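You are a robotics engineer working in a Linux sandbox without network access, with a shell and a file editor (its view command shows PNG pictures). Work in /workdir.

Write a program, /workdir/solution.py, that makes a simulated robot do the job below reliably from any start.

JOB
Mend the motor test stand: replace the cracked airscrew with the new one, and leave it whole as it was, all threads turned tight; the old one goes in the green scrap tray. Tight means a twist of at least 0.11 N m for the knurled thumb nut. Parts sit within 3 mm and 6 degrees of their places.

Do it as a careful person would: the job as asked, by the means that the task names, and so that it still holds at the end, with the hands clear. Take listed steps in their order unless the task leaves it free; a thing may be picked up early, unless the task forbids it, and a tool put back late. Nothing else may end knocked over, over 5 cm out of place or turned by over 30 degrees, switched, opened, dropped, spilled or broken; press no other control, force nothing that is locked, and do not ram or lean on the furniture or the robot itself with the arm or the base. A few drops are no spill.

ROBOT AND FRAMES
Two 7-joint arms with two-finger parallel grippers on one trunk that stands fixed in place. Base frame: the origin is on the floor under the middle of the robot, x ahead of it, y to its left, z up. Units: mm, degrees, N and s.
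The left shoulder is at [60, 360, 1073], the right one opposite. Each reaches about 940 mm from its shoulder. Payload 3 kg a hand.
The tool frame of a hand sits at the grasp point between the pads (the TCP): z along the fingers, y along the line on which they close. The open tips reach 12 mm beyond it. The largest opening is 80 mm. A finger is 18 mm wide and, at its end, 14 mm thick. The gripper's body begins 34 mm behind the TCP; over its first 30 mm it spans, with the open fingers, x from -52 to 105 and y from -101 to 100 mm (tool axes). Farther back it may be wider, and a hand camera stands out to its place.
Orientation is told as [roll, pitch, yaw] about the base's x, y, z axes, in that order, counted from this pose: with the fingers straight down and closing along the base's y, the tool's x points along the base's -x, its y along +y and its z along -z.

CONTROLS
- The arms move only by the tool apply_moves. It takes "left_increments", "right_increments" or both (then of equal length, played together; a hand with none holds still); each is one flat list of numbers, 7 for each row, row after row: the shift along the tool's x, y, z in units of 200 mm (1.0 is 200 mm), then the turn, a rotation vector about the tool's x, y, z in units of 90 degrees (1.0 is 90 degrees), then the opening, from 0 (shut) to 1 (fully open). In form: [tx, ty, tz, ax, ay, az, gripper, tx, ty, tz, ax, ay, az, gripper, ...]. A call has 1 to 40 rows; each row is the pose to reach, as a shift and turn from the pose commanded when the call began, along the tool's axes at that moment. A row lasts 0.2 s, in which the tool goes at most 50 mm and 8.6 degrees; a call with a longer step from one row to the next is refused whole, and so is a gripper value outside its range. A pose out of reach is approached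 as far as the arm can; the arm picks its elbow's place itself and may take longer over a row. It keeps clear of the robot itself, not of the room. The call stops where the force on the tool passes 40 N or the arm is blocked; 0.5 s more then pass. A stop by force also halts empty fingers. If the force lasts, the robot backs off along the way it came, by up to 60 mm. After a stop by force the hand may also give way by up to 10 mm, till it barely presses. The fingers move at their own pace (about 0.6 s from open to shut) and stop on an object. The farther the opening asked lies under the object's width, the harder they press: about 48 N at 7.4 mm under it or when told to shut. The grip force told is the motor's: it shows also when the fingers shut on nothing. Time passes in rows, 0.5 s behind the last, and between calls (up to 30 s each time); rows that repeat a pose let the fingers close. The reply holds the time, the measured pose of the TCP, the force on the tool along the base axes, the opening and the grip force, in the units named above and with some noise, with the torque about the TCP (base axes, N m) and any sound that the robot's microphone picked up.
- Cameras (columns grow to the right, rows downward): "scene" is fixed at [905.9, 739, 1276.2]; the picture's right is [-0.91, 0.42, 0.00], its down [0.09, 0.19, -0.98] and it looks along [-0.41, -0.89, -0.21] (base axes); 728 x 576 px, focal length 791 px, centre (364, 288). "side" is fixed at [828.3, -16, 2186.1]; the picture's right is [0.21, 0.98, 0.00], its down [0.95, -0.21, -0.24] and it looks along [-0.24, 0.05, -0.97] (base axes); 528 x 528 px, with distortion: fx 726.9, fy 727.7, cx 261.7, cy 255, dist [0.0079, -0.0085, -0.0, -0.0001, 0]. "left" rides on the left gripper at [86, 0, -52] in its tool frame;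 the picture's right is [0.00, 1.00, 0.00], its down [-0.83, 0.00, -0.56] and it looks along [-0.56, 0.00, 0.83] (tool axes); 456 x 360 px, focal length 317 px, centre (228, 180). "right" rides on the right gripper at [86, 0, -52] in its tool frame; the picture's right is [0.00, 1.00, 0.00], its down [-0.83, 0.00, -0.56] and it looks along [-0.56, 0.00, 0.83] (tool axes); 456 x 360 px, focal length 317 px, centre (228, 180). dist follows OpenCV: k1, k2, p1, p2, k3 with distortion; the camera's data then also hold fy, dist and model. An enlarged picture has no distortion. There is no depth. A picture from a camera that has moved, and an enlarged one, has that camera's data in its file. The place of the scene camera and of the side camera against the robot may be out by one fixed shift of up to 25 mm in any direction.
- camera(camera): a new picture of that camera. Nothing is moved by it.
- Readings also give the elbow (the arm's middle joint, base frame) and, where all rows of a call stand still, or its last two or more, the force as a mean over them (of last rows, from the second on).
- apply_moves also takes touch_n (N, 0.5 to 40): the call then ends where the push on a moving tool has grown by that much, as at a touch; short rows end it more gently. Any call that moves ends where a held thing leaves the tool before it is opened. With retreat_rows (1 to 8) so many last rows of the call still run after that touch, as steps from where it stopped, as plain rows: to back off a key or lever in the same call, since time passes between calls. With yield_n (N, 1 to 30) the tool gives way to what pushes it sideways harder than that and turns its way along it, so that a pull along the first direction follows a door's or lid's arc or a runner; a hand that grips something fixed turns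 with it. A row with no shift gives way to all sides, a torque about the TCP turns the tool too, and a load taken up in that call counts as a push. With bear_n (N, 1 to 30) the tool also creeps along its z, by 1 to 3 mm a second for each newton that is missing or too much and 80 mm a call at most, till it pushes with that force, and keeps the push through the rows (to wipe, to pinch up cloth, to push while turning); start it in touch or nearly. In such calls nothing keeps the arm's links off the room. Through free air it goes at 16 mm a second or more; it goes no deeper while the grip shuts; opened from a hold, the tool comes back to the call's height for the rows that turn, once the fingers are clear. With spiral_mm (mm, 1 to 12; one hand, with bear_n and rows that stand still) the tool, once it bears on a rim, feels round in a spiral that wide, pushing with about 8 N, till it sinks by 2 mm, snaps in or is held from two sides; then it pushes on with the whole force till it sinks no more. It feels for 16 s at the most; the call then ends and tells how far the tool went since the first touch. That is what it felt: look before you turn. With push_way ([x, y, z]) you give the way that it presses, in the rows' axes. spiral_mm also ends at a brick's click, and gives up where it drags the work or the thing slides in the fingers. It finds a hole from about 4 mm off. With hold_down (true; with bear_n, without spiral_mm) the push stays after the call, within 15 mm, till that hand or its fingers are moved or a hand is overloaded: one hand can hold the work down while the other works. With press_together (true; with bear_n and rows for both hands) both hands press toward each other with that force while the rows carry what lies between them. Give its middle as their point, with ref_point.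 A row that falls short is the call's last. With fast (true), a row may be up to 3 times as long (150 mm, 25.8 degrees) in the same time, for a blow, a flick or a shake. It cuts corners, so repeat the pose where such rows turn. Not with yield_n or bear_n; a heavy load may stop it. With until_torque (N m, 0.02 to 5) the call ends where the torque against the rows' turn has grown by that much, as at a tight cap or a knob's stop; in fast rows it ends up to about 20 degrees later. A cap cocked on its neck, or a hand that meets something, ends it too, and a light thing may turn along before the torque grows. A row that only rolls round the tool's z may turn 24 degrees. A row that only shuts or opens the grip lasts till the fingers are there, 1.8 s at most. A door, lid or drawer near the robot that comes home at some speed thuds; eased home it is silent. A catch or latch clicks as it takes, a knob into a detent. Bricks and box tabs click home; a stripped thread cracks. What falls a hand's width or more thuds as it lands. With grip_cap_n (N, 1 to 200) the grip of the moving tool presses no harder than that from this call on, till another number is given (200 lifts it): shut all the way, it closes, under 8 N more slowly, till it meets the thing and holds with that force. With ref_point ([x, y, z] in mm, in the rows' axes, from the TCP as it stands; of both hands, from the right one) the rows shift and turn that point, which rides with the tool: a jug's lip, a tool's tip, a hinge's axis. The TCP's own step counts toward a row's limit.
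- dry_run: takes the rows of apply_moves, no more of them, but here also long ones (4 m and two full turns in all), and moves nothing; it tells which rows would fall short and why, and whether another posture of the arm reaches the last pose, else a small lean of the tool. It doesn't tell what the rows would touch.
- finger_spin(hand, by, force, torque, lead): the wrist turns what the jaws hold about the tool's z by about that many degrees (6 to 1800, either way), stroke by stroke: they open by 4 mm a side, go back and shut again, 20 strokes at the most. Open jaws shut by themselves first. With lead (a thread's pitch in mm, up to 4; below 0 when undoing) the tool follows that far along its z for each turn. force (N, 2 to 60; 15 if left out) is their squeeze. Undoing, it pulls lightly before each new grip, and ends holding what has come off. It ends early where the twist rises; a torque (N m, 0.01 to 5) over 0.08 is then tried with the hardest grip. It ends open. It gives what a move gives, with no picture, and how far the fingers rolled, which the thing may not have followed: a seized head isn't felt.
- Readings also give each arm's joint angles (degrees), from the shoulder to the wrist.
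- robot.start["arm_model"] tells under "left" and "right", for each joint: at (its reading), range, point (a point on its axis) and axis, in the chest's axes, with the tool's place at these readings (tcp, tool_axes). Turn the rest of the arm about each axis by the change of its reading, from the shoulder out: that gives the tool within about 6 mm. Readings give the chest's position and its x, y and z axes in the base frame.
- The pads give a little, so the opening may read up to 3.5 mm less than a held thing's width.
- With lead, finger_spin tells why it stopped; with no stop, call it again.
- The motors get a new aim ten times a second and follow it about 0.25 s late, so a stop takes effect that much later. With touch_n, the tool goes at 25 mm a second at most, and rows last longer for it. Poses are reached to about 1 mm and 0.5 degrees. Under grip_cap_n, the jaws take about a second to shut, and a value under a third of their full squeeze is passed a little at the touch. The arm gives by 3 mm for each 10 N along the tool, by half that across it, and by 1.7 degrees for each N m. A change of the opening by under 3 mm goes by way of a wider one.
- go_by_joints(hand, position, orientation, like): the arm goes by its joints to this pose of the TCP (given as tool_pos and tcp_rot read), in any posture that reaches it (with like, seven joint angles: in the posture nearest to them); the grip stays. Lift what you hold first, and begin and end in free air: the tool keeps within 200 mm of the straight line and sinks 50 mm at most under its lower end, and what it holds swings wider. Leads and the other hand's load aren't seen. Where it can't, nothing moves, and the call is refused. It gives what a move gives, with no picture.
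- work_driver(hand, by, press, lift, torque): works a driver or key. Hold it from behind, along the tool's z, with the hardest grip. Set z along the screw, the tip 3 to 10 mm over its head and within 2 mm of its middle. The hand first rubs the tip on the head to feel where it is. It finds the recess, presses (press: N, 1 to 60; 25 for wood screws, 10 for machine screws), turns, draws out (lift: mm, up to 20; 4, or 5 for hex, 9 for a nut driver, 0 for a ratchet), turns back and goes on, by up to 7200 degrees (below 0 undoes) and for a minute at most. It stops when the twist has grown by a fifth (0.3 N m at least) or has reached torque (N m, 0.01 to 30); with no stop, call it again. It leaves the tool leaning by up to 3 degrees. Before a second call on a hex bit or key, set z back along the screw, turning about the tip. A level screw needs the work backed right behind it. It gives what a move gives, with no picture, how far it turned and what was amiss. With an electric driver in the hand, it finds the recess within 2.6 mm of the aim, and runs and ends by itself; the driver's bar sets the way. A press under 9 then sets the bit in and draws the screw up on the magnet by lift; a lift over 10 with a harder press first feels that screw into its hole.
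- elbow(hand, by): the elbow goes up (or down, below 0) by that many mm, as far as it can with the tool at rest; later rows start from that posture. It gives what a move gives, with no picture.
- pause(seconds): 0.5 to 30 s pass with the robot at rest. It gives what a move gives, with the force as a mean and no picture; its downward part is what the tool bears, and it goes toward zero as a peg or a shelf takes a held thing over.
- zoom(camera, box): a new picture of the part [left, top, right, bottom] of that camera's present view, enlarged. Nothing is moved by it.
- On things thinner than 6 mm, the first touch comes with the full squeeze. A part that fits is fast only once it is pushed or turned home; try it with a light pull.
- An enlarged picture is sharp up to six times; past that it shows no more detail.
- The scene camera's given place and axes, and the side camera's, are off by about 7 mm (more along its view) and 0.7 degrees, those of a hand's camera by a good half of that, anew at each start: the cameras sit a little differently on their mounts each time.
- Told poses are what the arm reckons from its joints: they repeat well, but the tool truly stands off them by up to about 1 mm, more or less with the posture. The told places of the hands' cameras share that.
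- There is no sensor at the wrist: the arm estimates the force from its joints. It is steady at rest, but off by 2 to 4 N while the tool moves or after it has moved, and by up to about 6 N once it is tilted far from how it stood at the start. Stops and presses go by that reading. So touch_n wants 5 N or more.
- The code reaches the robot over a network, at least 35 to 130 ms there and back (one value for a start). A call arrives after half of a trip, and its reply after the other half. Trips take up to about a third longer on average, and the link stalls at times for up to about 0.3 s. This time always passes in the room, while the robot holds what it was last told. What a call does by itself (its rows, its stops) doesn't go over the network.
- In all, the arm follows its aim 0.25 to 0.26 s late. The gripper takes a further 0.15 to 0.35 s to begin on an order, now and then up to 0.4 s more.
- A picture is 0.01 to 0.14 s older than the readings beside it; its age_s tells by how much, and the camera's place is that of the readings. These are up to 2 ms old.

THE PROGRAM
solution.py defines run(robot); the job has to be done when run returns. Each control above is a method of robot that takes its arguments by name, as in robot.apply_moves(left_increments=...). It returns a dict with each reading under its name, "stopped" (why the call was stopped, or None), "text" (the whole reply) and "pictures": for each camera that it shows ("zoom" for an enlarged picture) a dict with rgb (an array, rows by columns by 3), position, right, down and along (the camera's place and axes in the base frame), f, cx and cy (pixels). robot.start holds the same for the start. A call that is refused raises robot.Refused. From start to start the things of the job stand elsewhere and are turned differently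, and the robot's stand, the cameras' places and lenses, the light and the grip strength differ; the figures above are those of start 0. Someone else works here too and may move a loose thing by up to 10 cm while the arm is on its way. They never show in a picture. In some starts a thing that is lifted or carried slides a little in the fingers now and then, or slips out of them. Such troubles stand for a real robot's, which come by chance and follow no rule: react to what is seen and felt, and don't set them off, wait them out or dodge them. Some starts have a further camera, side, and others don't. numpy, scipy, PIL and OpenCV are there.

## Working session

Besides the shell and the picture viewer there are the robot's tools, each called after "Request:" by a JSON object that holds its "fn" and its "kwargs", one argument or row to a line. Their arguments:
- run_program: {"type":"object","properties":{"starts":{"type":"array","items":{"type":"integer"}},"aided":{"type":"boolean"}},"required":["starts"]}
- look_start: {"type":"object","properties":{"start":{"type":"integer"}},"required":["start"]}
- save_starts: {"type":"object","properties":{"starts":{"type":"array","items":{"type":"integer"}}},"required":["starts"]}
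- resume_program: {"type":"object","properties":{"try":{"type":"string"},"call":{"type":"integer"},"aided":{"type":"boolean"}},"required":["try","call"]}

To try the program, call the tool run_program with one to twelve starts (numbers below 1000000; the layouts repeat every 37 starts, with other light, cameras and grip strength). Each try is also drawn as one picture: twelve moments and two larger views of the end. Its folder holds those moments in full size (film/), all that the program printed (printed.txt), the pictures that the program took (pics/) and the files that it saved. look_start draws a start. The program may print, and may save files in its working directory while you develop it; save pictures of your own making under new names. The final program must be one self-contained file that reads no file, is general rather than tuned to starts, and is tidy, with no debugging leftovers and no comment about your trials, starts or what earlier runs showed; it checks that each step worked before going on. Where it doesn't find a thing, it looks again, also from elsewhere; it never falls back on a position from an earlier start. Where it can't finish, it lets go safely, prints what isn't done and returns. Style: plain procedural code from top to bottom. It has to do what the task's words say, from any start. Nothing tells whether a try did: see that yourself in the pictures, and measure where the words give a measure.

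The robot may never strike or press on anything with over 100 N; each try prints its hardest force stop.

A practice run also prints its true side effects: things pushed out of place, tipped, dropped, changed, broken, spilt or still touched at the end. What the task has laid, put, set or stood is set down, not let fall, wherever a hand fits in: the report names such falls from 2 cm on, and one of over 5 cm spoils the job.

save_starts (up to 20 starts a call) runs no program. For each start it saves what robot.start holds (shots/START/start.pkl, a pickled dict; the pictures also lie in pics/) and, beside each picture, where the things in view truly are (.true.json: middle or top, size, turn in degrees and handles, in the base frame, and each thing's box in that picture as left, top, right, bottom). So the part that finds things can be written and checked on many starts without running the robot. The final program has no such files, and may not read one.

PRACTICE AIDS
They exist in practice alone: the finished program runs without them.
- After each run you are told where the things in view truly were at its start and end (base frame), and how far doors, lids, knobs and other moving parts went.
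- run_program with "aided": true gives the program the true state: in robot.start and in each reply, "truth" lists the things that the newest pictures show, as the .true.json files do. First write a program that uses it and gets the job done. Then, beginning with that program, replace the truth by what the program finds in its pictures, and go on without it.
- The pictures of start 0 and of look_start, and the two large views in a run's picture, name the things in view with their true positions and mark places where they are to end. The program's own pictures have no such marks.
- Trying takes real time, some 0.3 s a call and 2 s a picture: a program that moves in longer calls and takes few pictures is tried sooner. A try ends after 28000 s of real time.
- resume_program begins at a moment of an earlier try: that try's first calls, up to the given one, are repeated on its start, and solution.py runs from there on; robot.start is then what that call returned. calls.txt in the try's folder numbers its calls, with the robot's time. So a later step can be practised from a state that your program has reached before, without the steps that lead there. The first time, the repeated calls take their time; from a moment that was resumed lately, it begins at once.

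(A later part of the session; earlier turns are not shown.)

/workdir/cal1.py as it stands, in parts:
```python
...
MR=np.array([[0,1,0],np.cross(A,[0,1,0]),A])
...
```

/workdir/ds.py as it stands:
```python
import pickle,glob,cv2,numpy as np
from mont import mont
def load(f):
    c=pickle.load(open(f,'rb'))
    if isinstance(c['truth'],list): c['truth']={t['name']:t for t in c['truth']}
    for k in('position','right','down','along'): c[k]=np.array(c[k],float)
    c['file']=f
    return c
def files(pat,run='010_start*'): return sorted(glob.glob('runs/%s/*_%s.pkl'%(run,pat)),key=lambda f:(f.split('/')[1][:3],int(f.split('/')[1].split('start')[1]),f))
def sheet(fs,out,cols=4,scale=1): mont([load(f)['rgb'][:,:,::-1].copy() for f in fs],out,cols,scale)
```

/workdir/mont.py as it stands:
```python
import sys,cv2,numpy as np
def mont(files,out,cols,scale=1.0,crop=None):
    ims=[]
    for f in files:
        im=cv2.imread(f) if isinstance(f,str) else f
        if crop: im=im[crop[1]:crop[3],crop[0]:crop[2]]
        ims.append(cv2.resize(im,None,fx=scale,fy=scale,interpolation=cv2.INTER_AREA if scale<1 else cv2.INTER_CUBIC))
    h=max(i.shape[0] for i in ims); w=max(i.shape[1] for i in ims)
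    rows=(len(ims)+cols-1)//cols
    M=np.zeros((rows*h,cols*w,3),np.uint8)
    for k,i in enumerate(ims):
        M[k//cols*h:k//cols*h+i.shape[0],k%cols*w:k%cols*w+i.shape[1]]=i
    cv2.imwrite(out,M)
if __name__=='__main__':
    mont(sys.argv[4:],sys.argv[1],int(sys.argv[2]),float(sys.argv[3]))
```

View /workdir/v/a.png

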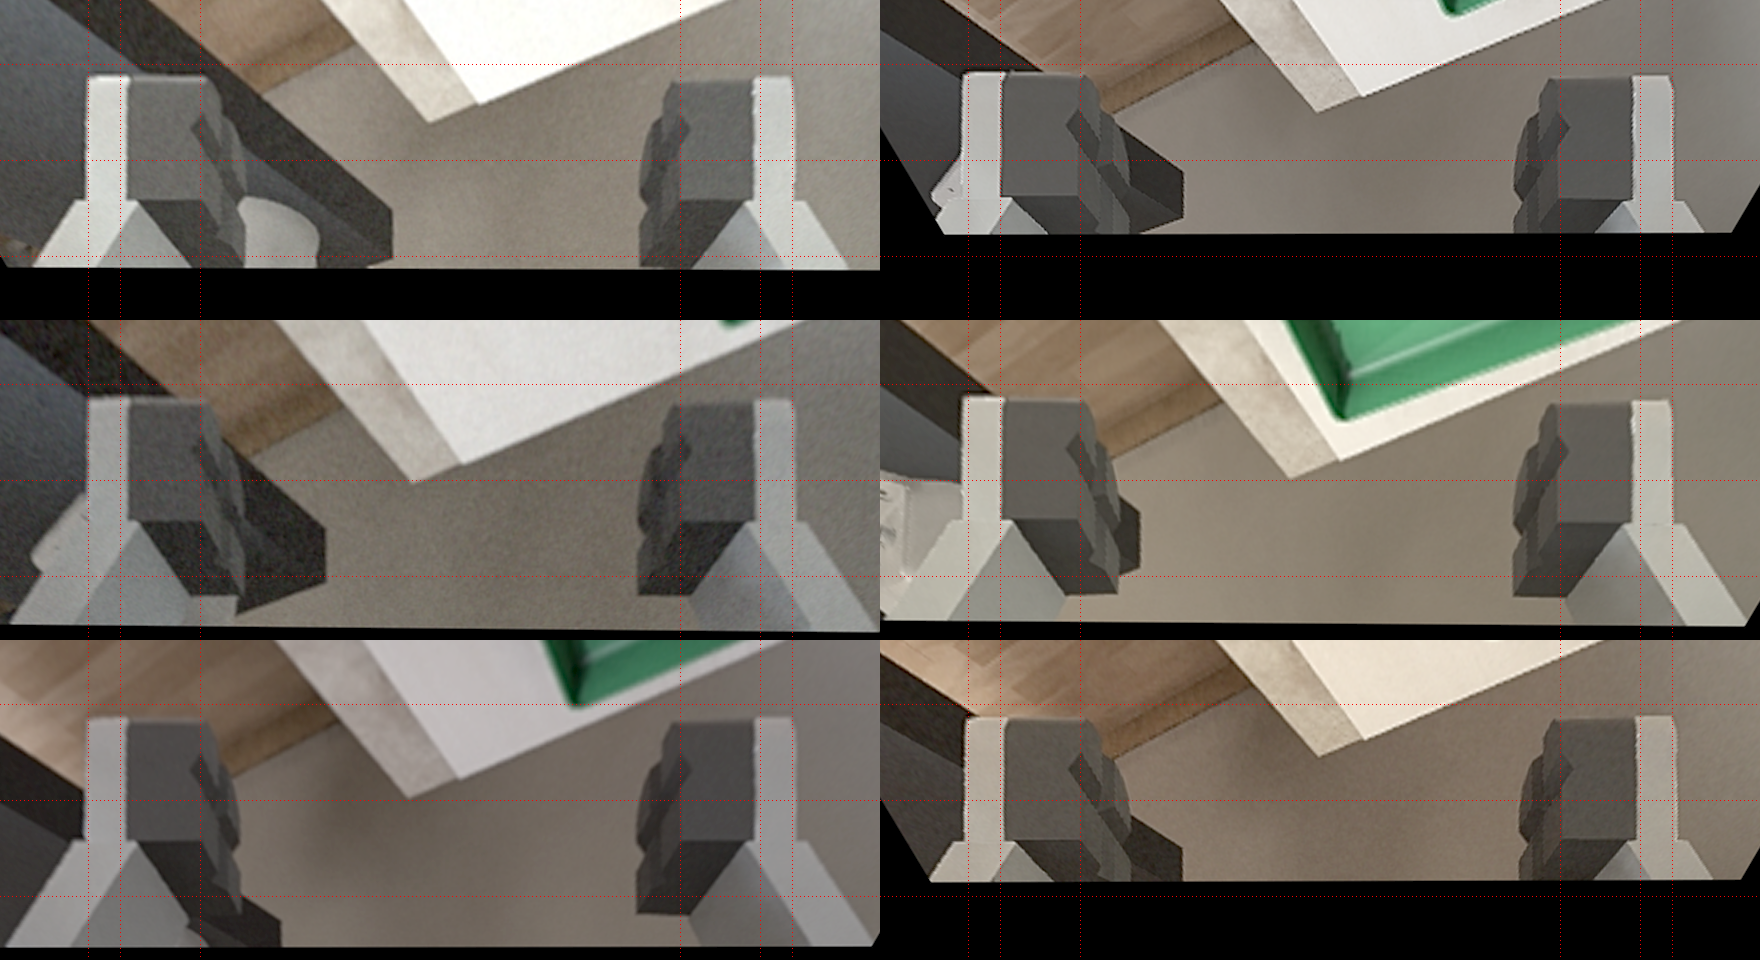

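View /workdir/v/b.png

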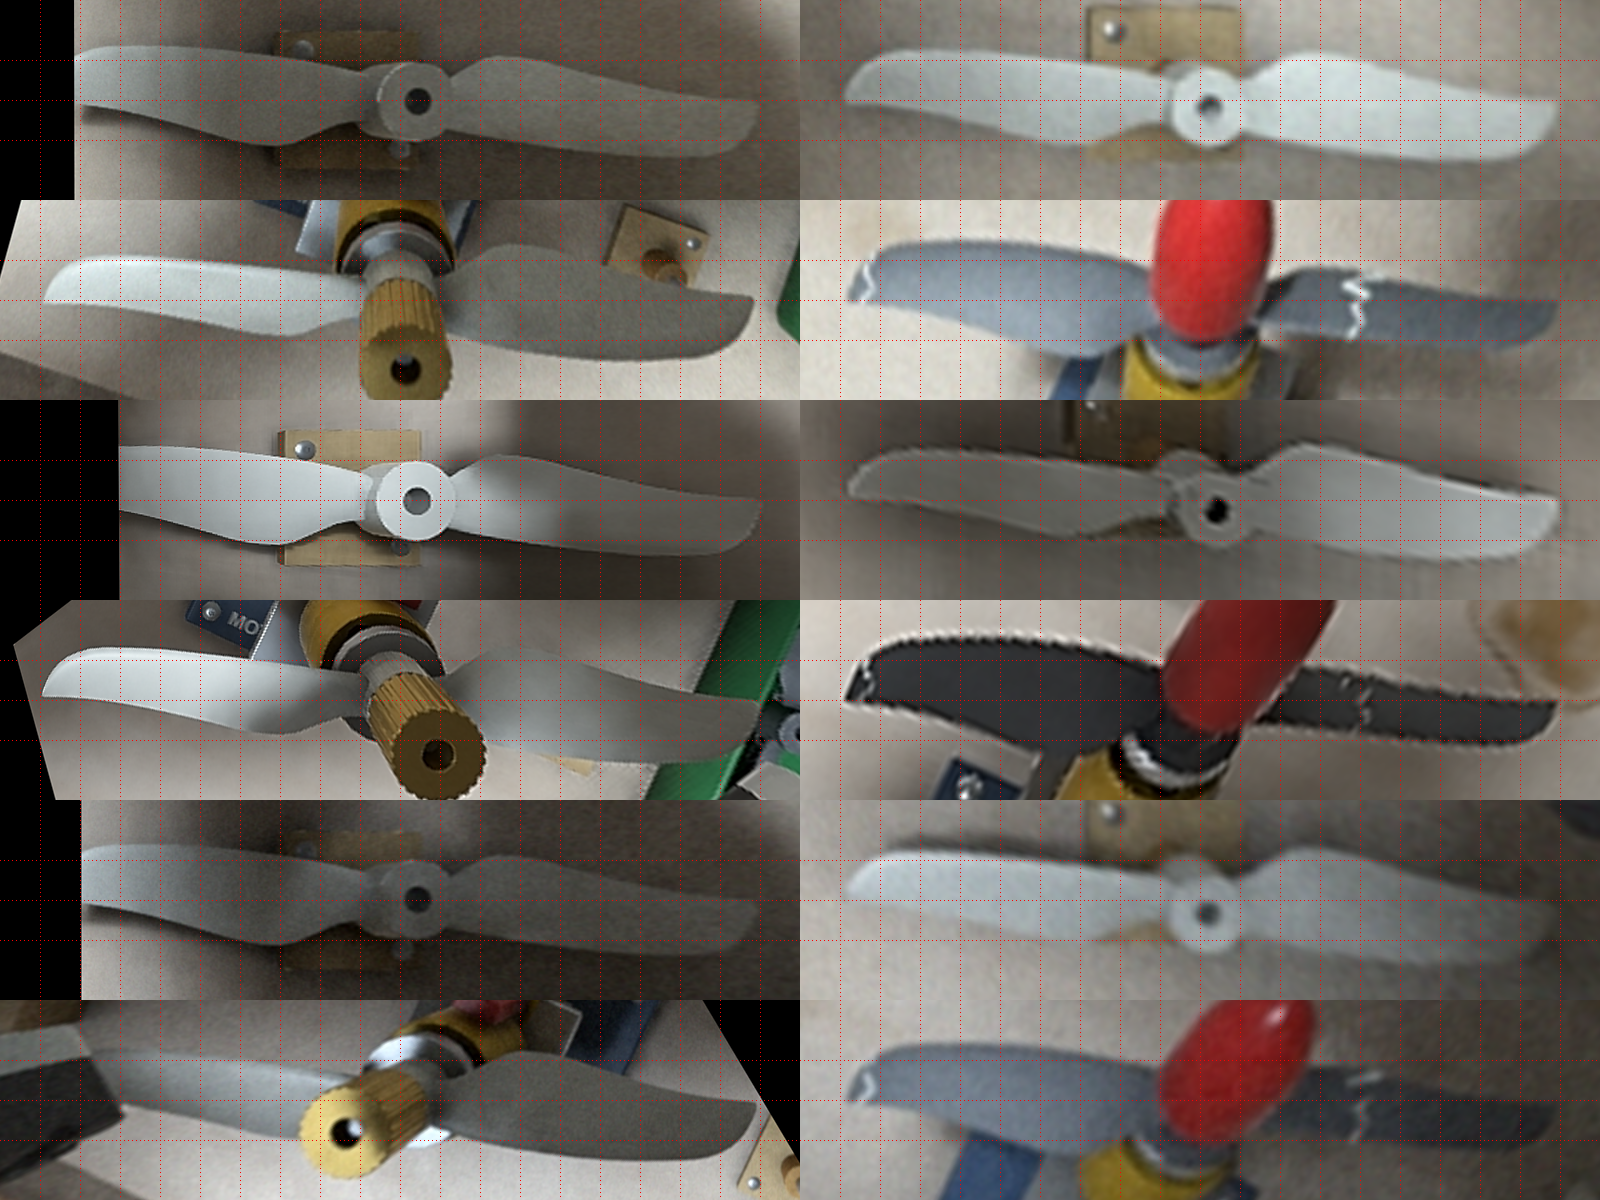

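```bash
cd /workdir; cat > vis.py <<'E'
import itertools
import cv2
import numpy as np
from scipy.spatial.transform import Rotation

UP = np.array([0.0, 0.0, 1.0])
X_AXIS, Y_AXIS = np.eye(3)[:2]

def spin(angle, axis=UP):
    return Rotation.from_rotvec(np.radians(angle) * np.asarray(axis, float)).as_matrix()

def make_view(rgb, eye, axes, f, centre):
    smooth = cv2.GaussianBlur(rgb.astype(np.float32), (0, 0), 1.0 if f < 400 else 1.5)
    return dict(rgb=smooth, edges=edge_map(smooth), eye=eye, axes=axes, f=f, centre=np.array(centre) - 0.5)

def edge_map(image):
    gx, gy = cv2.Sobel(image, cv2.CV_32F, 1, 0), cv2.Sobel(image, cv2.CV_32F, 0, 1)
    power = (gx * gx + gy * gy).sum(2)
    scale = cv2.dilate(power, np.ones((5, 5))) + 3 * np.median(power) + 4
    return np.dstack([(gx * gx - gy * gy).sum(2) / scale, (2 * gx * gy).sum(2) / scale])

def project(view, points):
    local = (points - view['eye']) @ view['axes'].T
    return view['centre'] + view['f'] * local[..., :2] / np.maximum(local[..., 2:], 1)

def ray(view, pixel):
    return np.append((np.asarray(pixel) - view['centre']) / view['f'], 1) @ view['axes']

def sample(image, pixels):
    return cv2.remap(image, pixels.astype(np.float32), None, cv2.INTER_LINEAR)

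def strokes(points, length=2.0):
    """Cut a polyline into short pieces."""
    points = np.asarray(points, float)
    run = np.append(0, np.cumsum(np.linalg.norm(np.diff(points, axis=0), axis=1)))
    marks = np.linspace(0, run[-1], max(2, int(run[-1] / length) + 1))
    cuts = np.stack([np.interp(marks, run, column) for column in points.T], 1)
    return np.stack([cuts[:-1], cuts[1:]], 1)

def ring(radius, height):
    angle = np.linspace(0, 2 * np.pi, 49)
    return np.stack([radius * np.cos(angle), radius * np.sin(angle), np.full(49, height)], 1)

def silhouette(profile, eye):
    cloud = np.concatenate([ring(r, h) for r, h in profile])
    along = cloud.mean(0) - eye
    frame = np.linalg.svd(along[None])[2]
    local = (cloud - eye) @ frame.T
    hull = cv2.convexHull((local[:, 1:] / local[:, :1] * 1000).astype(np.float32), returnPoints=False)[:, 0]
    return cloud[np.append(hull, hull[0])]

def bearings(ends):
    step = ends[:, 1] - ends[:, 0]
    angle = 2 * np.arctan2(step[:, 0], -step[:, 1])
    return np.stack([np.cos(angle), np.sin(angle)], 1).astype(np.float32)

def moved(pos, rot, twist):
    return pos + twist[:3], Rotation.from_rotvec(np.radians(twist[3:])).as_matrix() @ rot

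def fit(view, shape, pos, rot, freedoms):
    """Slide an outline over the edges of a picture, coarse to fine."""
    freedoms = np.array(freedoms, float)
    step = None
    while True:
        lines = shape((view['eye'] - pos) @ rot)
        ends = project(view, pos + lines @ rot.T)
        pixels = ends.mean(1)
        shifts = np.array([project(view, p + lines.mean(1) @ r.T) - pixels
                           for p, r in (moved(pos, rot, 0.1 * twist) for twist in freedoms)]) * 10
        spans = np.sqrt((shifts ** 2).sum(2).mean(1))
        if step is None:
            step = 2.0
            while np.prod(2 * np.ceil(spans / step) + 1) > 12000:
                step *= 1.25
        counts = np.ceil(spans / step - 0.2).clip(1).astype(int)
        grid = np.array(list(itertools.product(*[np.linspace(-1, 1, 2 * n + 1) for n in counts])), np.float32)
        edges = view['edges'] if step < 1.5 else cv2.GaussianBlur(view['edges'], (0, 0), step / 2)
        found = sample(edges, pixels + np.tensordot(grid, shifts.astype(np.float32), 1))
        scores = found.reshape(len(grid), -1) @ bearings(ends).ravel() / len(lines)
        best = scores.argmax()
        pos, rot = moved(pos, rot, grid[best] @ freedoms)
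        if step < 0.3:
            return pos, rot, scores[best]
        freedoms = freedoms * np.minimum(1, 1.5 / counts)[:, None]
        step /= 2

def shift(*way): return np.append(way, [0, 0, 0])
def turn(*way): return np.append([0, 0, 0], way)

def finger_outline(opening):
    h = opening / 2
    one = [[(9, h + .5, 10.4), (9, h + 14.3, 10.4)], [(9, h + 9.2, 10), (9, h + 9.2, -5)], [(9, h + 14.3, 10), (9, h + 14.3, -5)],
           [(9, h, -4.9), (9, h + 8, -4.9)], [(9, h + 8.5, -5), (1, h + 8.5, -5)], [(9, h + 15.5, -5), (9, h + 18.3, -9.5)]]
    lines = np.concatenate([strokes(line, 1) for line in one])
    return np.concatenate([lines, lines * [1, -1, 1]])

SPINNER = [(14.1, 0), (14.05, 14), (13.35, 18), (12.4, 22), (10.8, 26), (8.7, 30), (6.4, 33), (3.9, 35.5), (0.3, 37)]
def spinner_outline(eye): return strokes(silhouette(SPINNER, eye), 1.0)
E
cat > tv.py <<'E'
from ds import *
from vis import *
import cal1,time
np.set_printoptions(suppress=True,linewidth=170)
MO=pickle.load(open('v/mounts.pkl','rb'))
def st(c): return int(c['file'].split('start')[1].split('/')[0])
def view(c,m=None):
    p,R=c['pose']; m=np.zeros(3) if m is None else m
    return make_view(c['rgb'],p+R@(cal1.M+m),cal1.MR@R.T,c['f'],(c['cx'],c['cy']))
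def draw(v,shape,pos,rot,col=(0,255,0),im=None):
    if im is None: im=np.clip(v['rgb'][:,:,::-1],0,255).astype(np.uint8).copy()
    for q in project(v,pos+shape((v['eye']-pos)@rot).mean(1)@rot.T): cv2.circle(im,(int(round(q[0])),int(round(q[1]))),0 if v['f']<400 else 1,col,-1)
    return im
def fingercal(c):
    v=view(c); p,R=c['pose']; sh=lambda e:finger_outline(c['opening']); ax=v['axes']
    q,_,s=fit(v,sh,p,R,[shift(*ax[0]*9),shift(*ax[1]*9),shift(*ax[2]*20)])
    return R.T@(p-q),s,draw(v,sh,q,R)
if __name__=='__main__':
    FM={}
    for s in range(12):
        for h,pats in (('left',('over','cal','pick_spi','nut','done')),('right',('overR','tray','intray'))):
            r=[]
            for pat in pats:
                for f in files(pat,'010_start%d'%s)[:1]:
                    t=time.time(); c=load(f); m,sc,im=fingercal(c); r.append([*m,sc])
            if not r: continue
            r=np.array(r); FM[s,h]=np.median(r[:,:3],0)
            print(s,h[0],np.round(MO[s][h][:3],1) if s in MO else '',np.round(FM[s,h],1),'dev',np.round(np.linalg.norm(r[:,:3]-FM[s,h],axis=1),1),'sc',np.round(r[:,3],2),round(time.time()-t,2))
    pickle.dump(FM,open('v/fm.pkl','wb'))
E
python3 tv.py
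```

```text
0 l [ 3.3  1.3 -0.8] [ 3.2  1.8 -1.1] dev [0.  0.1 0.1 0.1 0.2] sc [0.56 0.71 0.65 0.52 0.64] 0.07
0 r [ 0.3 -0.4  2.7] [ 0.1 -1.1  2.5] dev [0.1 0.1 0.1] sc [0.52 0.51 0.55] 0.04
1 l [ 5.3 -0.6  0.2] [4.5 0.5 0.9] dev [0.3 0.3 0.  0.1 0.1] sc [0.53 0.66 0.62 0.56 0.62] 0.06
1 r [-5.2 -4.4  7.9] [-5.1 -4.6  9. ] dev [0.1 0.  0.4] sc [0.38 0.38 0.49] 0.06
2 l [-6.3  2.1  8.3] [-7.1  2.5  8.2] dev [0.2 0.2 0.1 0.1 0. ] sc [0.38 0.51 0.53 0.48 0.53] 0.05
2 r [ 4.8 -1.2 -0.2] [ 5.7 -3.1  1.6] dev [0.  0.1 0.2] sc [0.62 0.6  0.54] 0.04
3 l [-4.7  0.4 13.3] [-5.1  0.3 13.5] dev [4.8 0.1 0.  0.4 0.3] sc [0.3  0.41 0.39 0.34 0.4 ] 0.05
3 r [-2.8  1.6  5.7] [-3.1 -0.1  7.2] dev [0.1 0.  0.4] sc [0.55 0.52 0.58] 0.04
4 l [ 2.2 -0.7 -5.9] [ 3.1 -0.4 -5.9] dev [0.7 0.  0.1 0.2 0.2] sc [0.49 0.58 0.58 0.53 0.54] 0.05
4 r [-2.8  1.9  5.2] [-2.8  1.5  5. ] dev [0.  0.  0.1] sc [0.56 0.53 0.53] 0.05
5 l [ 2.1 -1.3 -5.1] [ 2.1 -1.6 -4.7] dev [0.3 0.1 0.1 0.2 0.1] sc [0.55 0.63 0.62 0.52 0.61] 0.05
5 r [-2.1 -3.5  2.3] [-2.3 -3.7  2.8] dev [0.  0.3 0.2] sc [0.53 0.48 0.53] 0.05
6 l [ 5.6 -3.5 -3.7] [ 5.4 -3.2 -3.7] dev [0.1 0.1 0.2 0.1 0.1] sc [0.51 0.59 0.61 0.56 0.59] 0.05
6 r [-3.1 10.  -9. ] [ 0.4 -0.3  4.5] dev [0.1 0.  0.1] sc [0.56 0.54 0.6 ] 0.05
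7 l  [-0.6  1.1  0.1] dev [0.] sc [0.46] 0.05
8 l [ 8.2  0.7 -4.5] [ 8.2  0.3 -4.4] dev [0.1 0.1 0.2 0.5] sc [0.52 0.63 0.6  0.51] 0.05
8 r [  4.7   3.5 -10.6] [ 5.6  1.3 -7.7] dev [0. 0.] sc [0.56 0.57] 0.06
9 l [ 2.2  2.  -0.7] [ 2.4  1.4 -0.4] dev [0.2 0.2 0.  0.1 0. ] sc [0.54 0.66 0.61 0.55 0.61] 0.05
9 r [5.2 3.8 0. ] [6.8 2.1 2.1] dev [0.  0.  0.5] sc [0.56 0.55 0.53] 0.05
10 l [ 3.5 -1.8 -5.9] [ 3.4 -2.3 -5.8] dev [0.4 0.  0.  0.2 0.2] sc [0.57 0.65 0.63 0.6  0.64] 0.05
10 r [-2.8  8.9 -7. ] [0.1 1.4 3.2] dev [0.1 0.1 0.2] sc [0.47 0.47 0.5 ] 0.04
11 l [-4.3  2.5  6.4] [-4.6  1.9  6.3] dev [0.1 0.1 0.1 0.  0.2] sc [0.48 0.64 0.61 0.54 0.61] 0.05
11 r [3.4 1.1 0.6] [2.8 0.7 0.8] dev [0.  0.  0.2] sc [0.59 0.57 0.55] 0.04
```

```bash
cd /workdir; cat > t2.py <<'E'
from tv import *
FM=pickle.load(open('v/fm.pkl','rb'))
def cview(c): return view(c,FM[st(c),c['hand']])
def tri(eyes,pts):
    A=np.zeros((3,3)); b=np.zeros(3)
    for e,p in zip(eyes,pts):
        d=(p-e)/np.linalg.norm(p-e); W=np.eye(3)-np.outer(d,d)*0.9; A+=W; b+=W@p
    return np.linalg.solve(A,b)
if __name__=='__main__':
  rng=np.random.default_rng(0)
  for s in range(12):
    out=[];E=[];Q=[]
    for f in files('zcal','010_start%d'%s):
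        c=load(f); v=cview(c); P=np.array([*c['truth']['spinner']['centre'][:2],979.]); ax=v['axes']
        d=P-v['eye']; d/=np.linalg.norm(d)
        q,_,sc=fit(v,spinner_outline,P+rng.uniform(-3,3,3),np.eye(3),[shift(*ax[0]*6),shift(*ax[1]*6),shift(*d*12)])
        out.append('%s %.2f'%(np.round(q-P,1),sc)); E.append(v['eye']); Q.append(q)
    print(s,' '.join(out))
    if len(E)>4: print('    tri',np.round(tri(E[1:4],Q[1:4])-P,2),np.round(tri(E[1:4:2],Q[1:4:2])-P,2))
E
python3 t2.py
```

```text
0 [ 0.4 -1.2 -1.2] 0.83 [ 1.  -0.5 -2.1] 0.72 [-0.2  0.4  0.7] 0.74 [ 0.8 -0.   0.5] 0.73 [0.1 0.3 1. ] 0.78 [-0.1 -0.4 -0. ] 0.80 [-0.7  0.  -0.7] 0.83 [ 0.1 -0.2 -0.7] 0.76
    tri [-0.01 -0.27 -0.47] [ 0.12 -0.25 -0.71]
1 [ 4.9 -4.1 -5.6] 0.66 [ 0.8 -1.  -2.2] 0.73 [-0.7 -0.3  0.3] 0.70 [-0.2 -0.3 -0.2] 0.75 [-1.4 -0.6  0. ] 0.72 [-0.8 -0.4 -0.9] 0.78 [-0.2  0.6 -2. ] 0.82 [-0.4 -0.3 -1.3] 0.78
    tri [-0.51 -0.68 -0.47] [-0.33 -0.64 -0.67]
2 [-1.5  1.   0.6] 0.68 [ 0.9  0.7 -1.4] 0.71 [0.5 0.  0.3] 0.74 [-0.1 -0.4  0.2] 0.67 [ 0.5 -0.3  0.4] 0.66 [ 0.5  0.4 -0.6] 0.80 [ 1.9  1.  -1.2] 0.83 [ 0.3  0.6 -0. ] 0.79
    tri [0.18 0.08 0.09] [-0.01  0.16 -0.06]
3 [ 3.  -0.1 -2.3] 0.81 [ 1.6 -0.2 -1.7] 0.67 [ 0.1 -0.1  0.9] 0.70 [-0.4 -0.2  0.5] 0.72 [ -3.1  -1.8 -12. ] 0.59 [-0.6 -0.3 -0. ] 0.74 [-0.2  1.3 -1.4] 0.83 [-0.2  0.2 -0.8] 0.70
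    tri [-0.   -0.22  0.56] [-0.06 -0.17  0.42]
4 [ 2.7 -2.9 -2.4] 0.77 [ 1.  -0.7 -2.2] 0.71 [-0.8  0.3  1. ] 0.61 [0.3 0.7 0.1] 0.76 [-0.8  0.6  0.8] 0.76 [ 0.  -0.3  0.7] 0.73 [ 0.6 -0.4 -0.9] 0.84 [ 0.3 -0.3  0.1] 0.73
    tri [-0.34 -0.15 -0.25] [-0.01 -0.05 -0.63]
5 [1.2 1.3 1.2] 0.73 [ 1.4  0.3 -1.9] 0.74 [ 0.2 -0.1  0.1] 0.78 [-0.1 -0.  -0.2] 0.81 [-0.5 -0.1 -0.2] 0.75 [-0.1  0.  -0.3] 0.73 [ 0.3  0.4 -1.3] 0.84 [-0.3  0.3 -0.5] 0.76
    tri [ 0.19  0.05 -0.07] [ 0.18  0.14 -0.24]
6 [-1.5  0.7  0.1] 0.73 [ 1.   0.7 -2.1] 0.71 [0.7 0.6 0.8] 0.71 [ 1.1 -0.7  0.4] 0.76 [1.  0.2 0.8] 0.69 [ 2.7  1.9 -1.5] 0.49 [2.4 0.2 0.2] 0.82 [1.  1.  0.5] 0.58
    tri [ 0.5  -0.08 -0.6 ] [ 0.32 -0.03 -0.94]
7 [ 5.3  0.2 -8.7] 0.61
8 [ 4.  -0.2 -4.6] 0.60 [ 0.3 -1.3 -1.9] 0.68 [-0.6 -0.   0.6] 0.71 [ 0.4 -0.5  0.4] 0.75 [-0.4 -0.4  0.9] 0.72 [ 2.6  0.4 -0.3] 0.59 [ 3.6 -0.  -1. ] 0.83 [ 2.4  1.5 -1.1] 0.65
    tri [-0.47 -0.85 -0.62] [-0.37 -0.89 -0.79]
9 [ 1.9  0.6 -1.8] 0.66 [ 0.6 -1.3 -1.7] 0.70 [-0.2 -0.8  0.4] 0.72 [ 0.3 -1.1  0.4] 0.72 [-0.6 -1.1  0.1] 0.78 [ 0.1  0.6 -1. ] 0.74 [ 0.2  1.  -0.8] 0.83 [-0.   0.3 -0.7] 0.77
    tri [-0.21 -1.21 -0.33] [-0.21 -1.19 -0.5 ]
10 [ 3.1  1.8 -2.9] 0.63 [ 0.9  0.3 -2.2] 0.75 [0.3 0.1 0.7] 0.72 [0.5 0.1 0.5] 0.73 [ 0.2 -0.   0.8] 0.75 [ 3.   0.4 -1.6] 0.54 [ 3.  -0.2 -0.6] 0.82 [ 3.1  1.3 -3.1] 0.57
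    tri [ 0.08 -0.   -0.26] [-0.07  0.16 -0.68]
11 [-2.6  1.7  1.3] 0.72 [-0.3  0.1  0.2] 0.69 [0.2 0.2 0.6] 0.72 [ 0.3 -0.2  0.4] 0.72 [ 0.1 -0.2 -0.1] 0.74 [ 0.4 -0.5 -0.4] 0.68 [ 1.3 -0.8 -1.5] 0.81 [ 1.1  0.3 -0.8] 0.68
    tri [ 0.06 -0.05  0.08] [-0.05 -0.02 -0.06]
```

```bash
cd /workdir; cat > t3.py <<'E'
from t2 import *
from scipy.interpolate import PchipInterpolator
B=np.array([(10,4.5,-2),(15,7.5,-3),(21,10.5,-4),(28,11,-4),(38,8.7,-3.5),(50,5,-3),(65,1.8,-2),(80,0,-1.5),(88.5,-.5,-1),
   (87,-6.5,0),(83,-11.5,.5),(76,-14,1),(65,-14,1.5),(50,-12.5,2),(35,-10.5,3),(22,-8.5,3),(11,-6,3)],float)+[0,0,5.5]
def blades(B):
    l=strokes(B,2.0); return np.concatenate([l,l*[-1,-1,1]])
def shp(B):
    L=np.concatenate([blades(B),strokes(ring(9,11),1.5),strokes(ring(3.2,11),1)])
    return lambda e:L
V=[]
for s in (0,1,2,3,4,5,6,9,10,11):
    for pat,n in (('pick_new','new airscrew'),('tight','new airscrew'),('seated','new airscrew'),('done','new airscrew'),('tray','new airscrew'),('cal','cracked airscrew'),('pick_spi','cracked airscrew'),('nut','cracked airscrew'),('intray','cracked airscrew')):
        f=files(pat,'010_start%d'%s)
        if not f: continue
        c=load(f[0]); t=c['truth'][n]; V.append([cview(c),np.array([*t['centre'][:2],t['foot_top_z'][0]],float),spin(t['yaw']),pat,s])
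def score(B):
    L=blades(B); tot=0
    for v,p,R,*_ in V:
        e=project(v,p+L@R.T); tot+=(sample(v['bl'],e.mean(1)[None])[0]*bearings(e)).sum()/len(L)
    return tot/len(V)
for it,(sg,d) in enumerate(((2,.8),(1.2,.4),(.7,.2),(.5,.1))):
    for w in V:
        w[0]['bl']=cv2.GaussianBlur(w[0]['edges'],(0,0),sg)
        if it: w[1],w[2],sc=fit(w[0],shp(B),w[1],w[2],[shift(1.5,0,0),shift(0,1.5,0),turn(0,0,1)])
    best=score(B)
    for rep in range(3):
        for i in range(len(B)):
            for j in ((1,2) if i not in (8,9,10) else (0,1,2)):
                for sgn in (1,-1):
                    C=B.copy(); C[i,j]+=sgn*d; sc=score(C)
                    if sc>best: best=sc; B=C; break
    print(best)
print([tuple(np.round(b,1).tolist()) for b in B])
mont([draw(v,shp(B),p,R) for v,p,R,pat,s in V if s==4 or s==0][:16],'v/a.png',4)
E
time python3 t3.py
```

```text
0.22900088
0.3724918
0.47990575
0.5352754
[(10.0, 5.7, 3.9), (15.0, 6.1, 3.9), (21.0, 9.5, 2.8), (28.0, 11.9, 2.0), (38.0, 10.9, 1.8), (50.0, 7.5, 2.7), (65.0, 3.4, 4.1), (80.0, 1.2, 4.8), (88.5, 0.0, 6.7), (85.6, -6.5, 7.5), (81.3, -10.5, 7.7), (76.0, -12.6, 7.8), (65.0, -13.2, 8.3), (50.0, -12.6, 9.2), (35.0, -10.9, 9.5), (22.0, -9.1, 8.8), (11.0, -6.8, 7.1)]
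real	0m11.118s
user	0m10.475s
sys	0m0.793s
```

View /workdir/v/a.png

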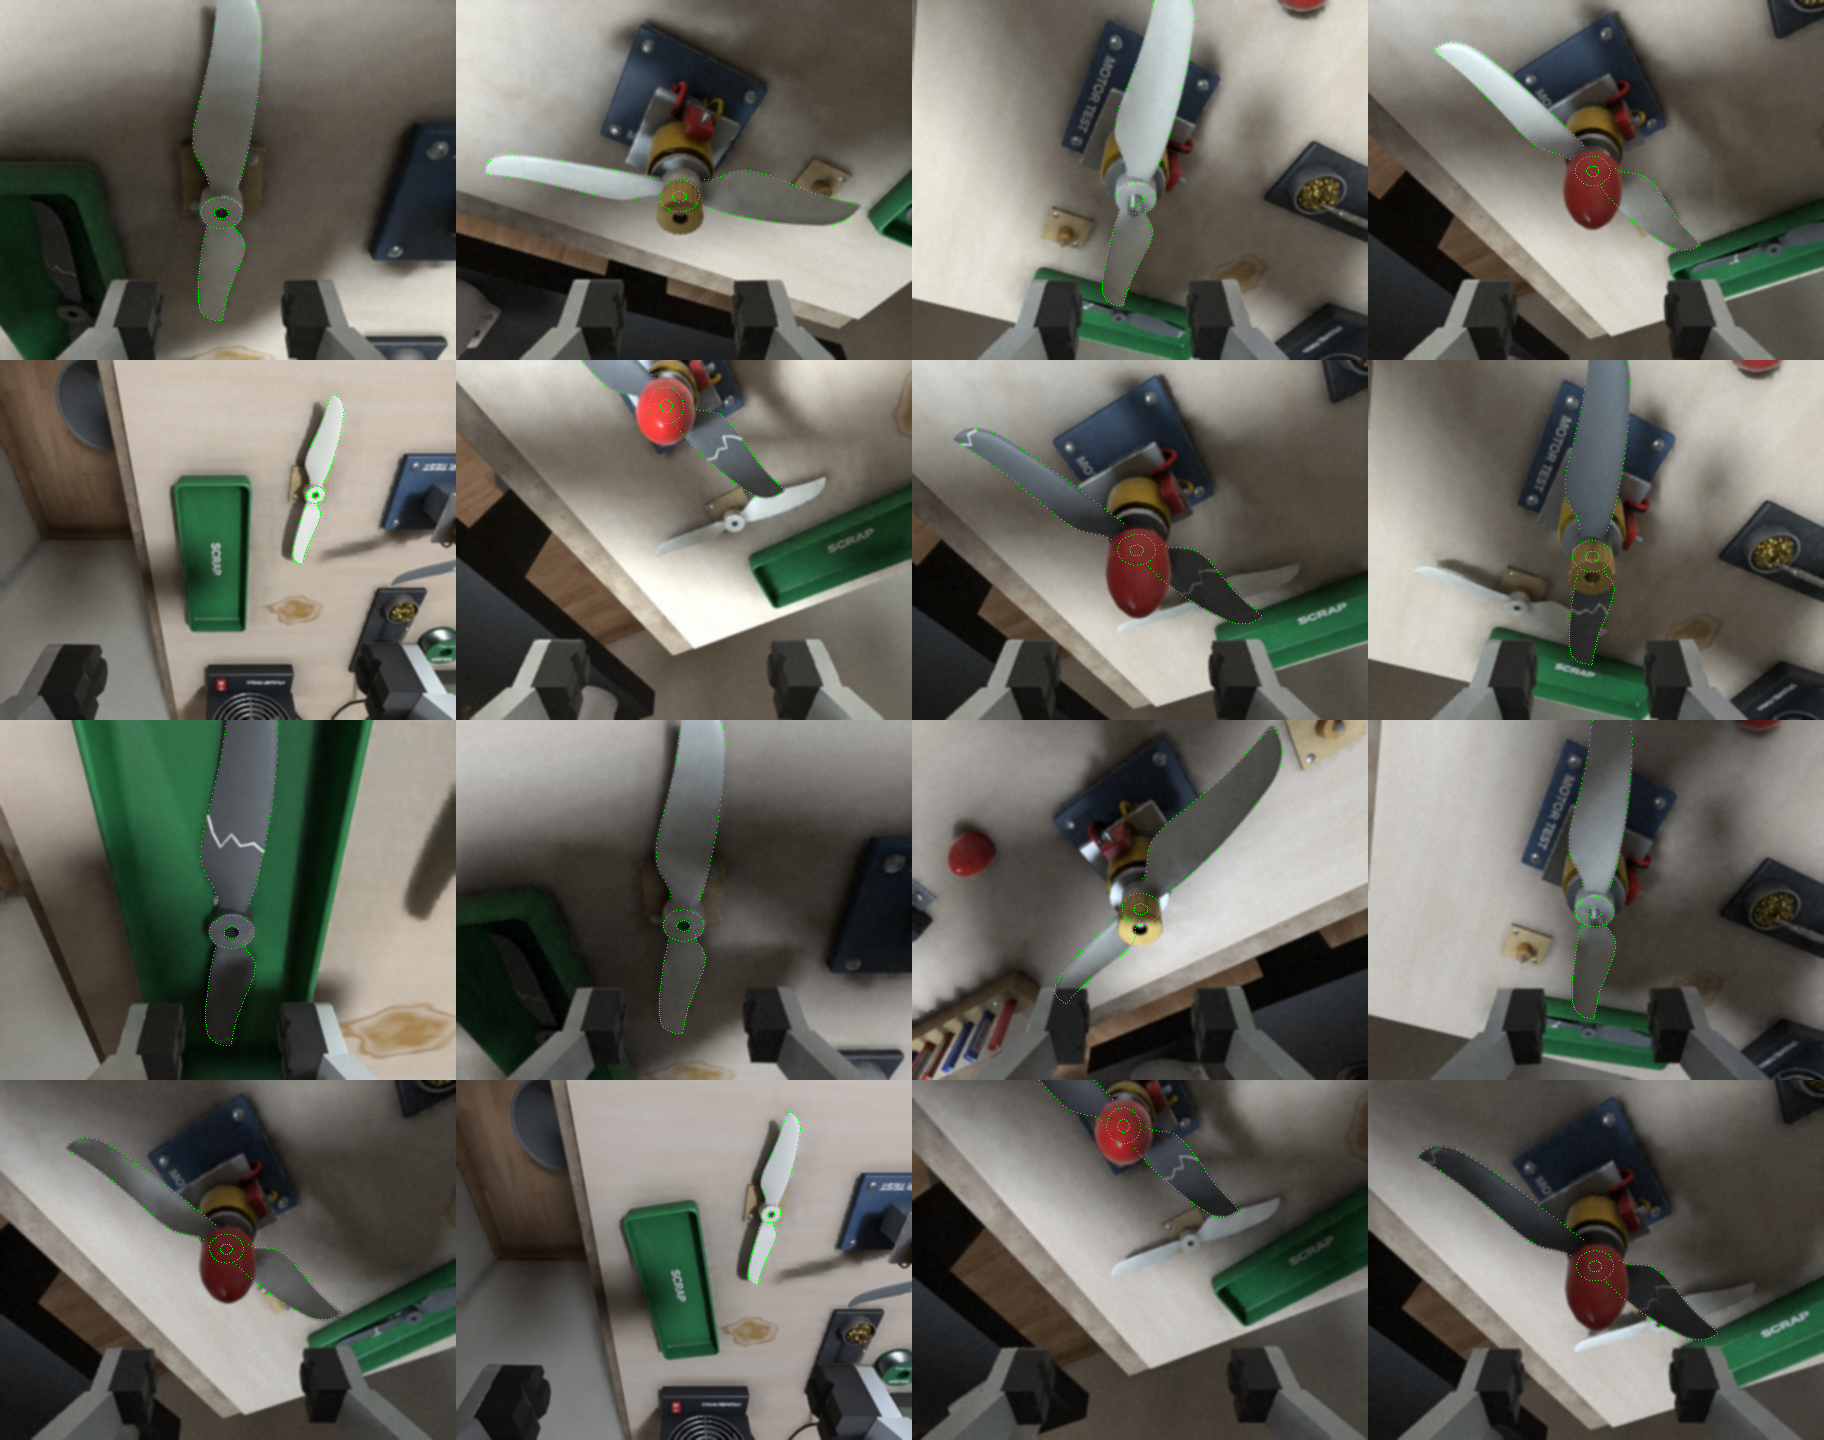

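```bash
cd /workdir; cat >> vis.py <<'E'

NUT = [(9.6, 0), (9.6, 14)]
def nut_outline(eye):
    face = 14 if eye[2] > 7 else 0
    return np.concatenate([strokes(silhouette(NUT, eye), 1.0), strokes(ring(9.6, face), 1.0), strokes(ring(3.1, face), 0.5)])

BLADE = [(10, 5.7, 3.9), (15, 6.3, 3.8), (21, 9.5, 2.8), (28, 11.9, 2), (38, 10.9, 1.8), (50, 7.5, 2.7), (65, 3.4, 4.1),
         (80, 1.2, 4.8), (88.5, 0, 6.7), (85.6, -6.5, 7.5), (81.3, -10.5, 7.7), (76, -12.6, 7.8), (65, -13.2, 8.3),
         (50, -12.6, 9.2), (35, -10.9, 9.5), (22, -9.1, 8.8), (11, -6.8, 7.1)]
def airscrew_outline(eye):
    blade = strokes(BLADE, 3.0)
    face = 11 if eye[2] > 5 else 0
    return np.concatenate([blade, blade * [-1, -1, 1], strokes(ring(9, face), 2.0), strokes(ring(3.2, face), 1.5)])

def tray_outline(eye):
    corners = np.array([(107.5, 37.5, 25), (-107.5, 37.5, 25), (-107.5, -37.5, 25), (107.5, -37.5, 25), (107.5, 37.5, 25)])
    return np.concatenate([strokes(corners, 6.0), strokes(corners - np.sign(corners) * [3.5, 3.5, 0], 6.0)])

def on_plane(view, pixel, height):
    way = ray(view, pixel)
    return view['eye'] + way * (height - view['eye'][2]) / way[2]

def plan_grid(middle, half, cell):
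    steps = np.arange(-half, half + cell / 2, cell)
    return middle + np.stack([*np.meshgrid(steps, steps), np.zeros((len(steps), len(steps)))], -1)

def airscrew_guesses(view, height, count=4):
    cell, size = 1.5, 62
    grid = plan_grid(on_plane(view, view['centre'], height + 6), 300, cell)
    pixels = project(view, grid)
    edges = edge_map(sample(view['rgb'], pixels)) * (sample(np.ones(view['rgb'].shape[:2], np.float32), pixels) > .99)[..., None]
    edges = cv2.GaussianBlur(edges, (0, 0), 1.3).astype(np.float32)
    edges = cv2.copyMakeBorder(edges, size, size, size, size, cv2.BORDER_CONSTANT)
    maps = []
    yaws = np.arange(0, 180, 3)
    for yaw in yaws:
        ends = (airscrew_outline(UP * 100) @ spin(yaw).T)[..., :2] / cell + size
        at = ends.mean(1).round().astype(int)
        pattern = np.zeros((2 * size + 1, 2 * size + 1, 2), np.float32)
        pattern[at[:, 1], at[:, 0]] = bearings(ends)
        maps.append(cv2.matchTemplate(edges, pattern, cv2.TM_CCORR))
    best, which = np.max(maps, 0), np.argmax(maps, 0)
    out = []
    for _ in range(count):
        row, col = np.unravel_index(best.argmax(), best.shape)
        out.append((grid[row, col] - 6 * UP, spin(yaws[which[row, col]]), best[row,col]))
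        cv2.circle(best, (int(col), int(row)), 20, 0, -1)
    return out
E
cat > t4.py <<'E'
from t2 import *
rng=np.random.default_rng(0)
def yaw(R): return np.degrees(np.arctan2(R[1,0],R[0,0]))
def tp(c,n):
    t=c['truth'][n]; return np.array([*t['centre'][:2],t['foot_top_z'][0]],float),t['yaw']
def test(pat,n,shape,k=0,useyaw=False,rg=5,zr=8):
    E=[];ims=[]
    for s in range(12):
        for f in files(pat,'010_start%d'%s)[-1:]:
            c=load(f); v=cview(c); P,y=tp(c,n); ax=v['axes']; d=P-v['eye']; d/=np.linalg.norm(d)
            if n=='scrap tray': y+=90
            fr=[shift(rg,0,0),shift(0,rg,0)]+([shift(*d*zr)] if zr else [])+([turn(0,0,8)] if useyaw else [])
            q,R,sc=fit(v,shape,P+[*rng.uniform(-.6,.6,2)*rg,0]+d*zr*rng.uniform(-.6,.6),spin(y+useyaw*rng.uniform(-5,5)),fr)
            e=c['pose'][1].T@(q-P)
            E.append([*e,(yaw(R)-y+90)%180-90,sc]); ims.append(draw(v,shape,q,R))
    E=np.array(E); print(pat,n,'mean',np.round(E.mean(0),2),'sd',np.round(E.std(0),2),'max',np.round(abs(E).max(0),1),'minsc',E[:,4].min().round(2)); return ims
if __name__=='__main__':
    N='knurled thumb nut'; ims=[]
    for pat in ('pick_knu','zpick_knu','znut','ztight','zheld_knu','held_knu'):
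        ims+=test(pat,N,nut_outline)[:4]; test(pat,N,nut_outline,zr=0)
    mont(ims,'v/a.png',4,.8)
    for pat,n in (('pick_new',0),('zpick_new',0),('held_new',0),('zheld_new',0),('seated',0),('tray',0),('over',0),('pick_cra',1),('held_cra',1),('intray',1),('nut',1)):
        test(pat,('new airscrew','cracked airscrew')[n],airscrew_outline,useyaw=True)
    for pat in ('tray','overR','trayheld','intray'): test(pat,'scrap tray',tray_outline,useyaw=True,rg=15,zr=0)
    for pat in ('pick_spi','zpick_spi','held_spi','zheld_spi','done','zdone'): test(pat,'spinner',spinner_outline)
    for pat in ('over','overR'):
        for f in files(pat):
            c=load(f); v=cview(c); P,y=tp(c,'new airscrew'); t=time.time(); g=airscrew_guesses(v,880); o=[]
            for p,R,s0 in g[:3]:
                d=p-v['eye']; d/=np.linalg.norm(d)
                q,R,sc=fit(v,airscrew_outline,p,R,[shift(5,0,0),shift(0,5,0),shift(*d*20),turn(0,0,4)]); o.append('%s %.0f %.2f'%(np.round(q-P),s0,sc))
            print(pat,st(c),*o,round(time.time()-t,1))
E
time python3 t4.py
```

```text
pick_knu knurled thumb nut mean [ 1.69 -0.08 -1.51 -0.    0.55] sd [1.2  0.42 1.32 0.   0.05] max [3.7 1.  3.6 0.  0.6] minsc 0.45
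pick_knu knurled thumb nut mean [ 0.4  -0.05 -0.   -0.    0.53] sd [0.41 0.42 0.   0.   0.04] max [1.1 1.  0.  0.  0.6] minsc 0.45
zpick_knu knurled thumb nut mean [ 3.2   0.02 -3.37 -0.    0.5 ] sd [0.53 0.49 0.4  0.   0.04] max [4.3 1.  3.9 0.  0.6] minsc 0.42
zpick_knu knurled thumb nut mean [ 0.27 -0.01 -0.   -0.    0.39] sd [0.6  0.44 0.   0.   0.04] max [1.3 0.9 0.  0.  0.5] minsc 0.31
znut knurled thumb nut mean [ 3.56 -0.07 -3.6   0.    0.44] sd [0.69 0.56 0.5  0.   0.03] max [4.9 1.  4.6 0.  0.5] minsc 0.4
znut knurled thumb nut mean [ 0.31 -0.41 -0.    0.    0.38] sd [0.64 0.58 0.   0.   0.02] max [1.4 1.4 0.  0.  0.4] minsc 0.34
ztight knurled thumb nut mean [ 2.56  0.04 -2.68 -0.    0.48] sd [0.7  0.52 0.94 0.   0.05] max [3.7 1.  3.8 0.  0.6] minsc 0.43
ztight knurled thumb nut mean [ 0.18  0.17  0.   -0.    0.42] sd [0.64 0.5  0.   0.   0.04] max [1.2 1.1 0.  0.  0.5] minsc 0.38
zheld_knu knurled thumb nut mean [-0.31 -0.06  0.17  0.    0.36] sd [2.25 0.51 1.47 0.   0.06] max [6.1 1.2 4.2 0.  0.4] minsc 0.17
zheld_knu knurled thumb nut mean [-0.07 -0.02  0.    0.    0.33] sd [1.33 0.48 0.   0.   0.07] max [2.9 1.2 0.  0.  0.4] minsc 0.14
held_knu knurled thumb nut mean [-0.69 -0.02  0.74  0.    0.4 ] sd [0.73 0.48 0.67 0.   0.09] max [2.4 1.2 2.6 0.  0.5] minsc 0.17
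held_knu knurled thumb nut mean [ 0.46  0.03 -0.    0.    0.38] sd [0.83 0.47 0.   0.   0.1 ] max [2.2 1.2 0.  0.  0.5] minsc 0.11
pick_new new airscrew mean [ 0.67 -0.1  -0.43 -0.22  0.64] sd [0.48 0.59 0.22 0.22 0.03] max [1.6 1.1 0.8 0.5 0.7] minsc 0.56Traceback (most recent call last):
  File "/workdir/t4.py", line 23, in <module>
    test(pat,('new airscrew','cracked airscrew')[n],airscrew_outline,useyaw=True)
    ~~~~^^^^^^^^^^^^^^^^^^^^^^^^^^^^^^^^^^^^^^^^^^^^^^^^^^^^^^^^^^^^^^^^^^^^^^^^^
  File "/workdir/t4.py", line 13, in test
    q,R,sc=fit(v,shape,P+[*rng.uniform(-.6,.6,2)*rg,0]+d*zr*rng.uniform(-.6,.6),spin(y+useyaw*rng.uniform(-5,5)),fr)
           ~~~^^^^^^^^^^^^^^^^^^^^^^^^^^^^^^^^^^^^^^^^^^^^^^^^^^^^^^^^^^^^^^^^^^^^^^^^^^^^^^^^^^^^^^^^^^^^^^^^^^^^^^
  File "/workdir/vis.py", line 78, in fit
    found = sample(edges, pixels + np.tensordot(grid, shifts.astype(np.float32), 1))
  File "/workdir/vis.py", line 30, in sample
    return cv2.remap(image, pixels.astype(np.float32), None, cv2.INTER_LINEAR)
           ~~~~~~~~~^^^^^^^^^^^^^^^^^^^^^^^^^^^^^^^^^^^^^^^^^^^^^^^^^^^^^^^^^^
cv2.error: OpenCV(4.12.0) /io/opencv/modules/imgproc/src/imgwarp.cpp:1713: error: (-215:Assertion failed) dst.cols < SHRT_MAX && dst.rows < SHRT_MAX && src.cols < SHRT_MAX && src.rows < SHRT_MAX in function 'remap'


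real	0m5.732s
user	0m9.742s
sys	0m0.380s
```

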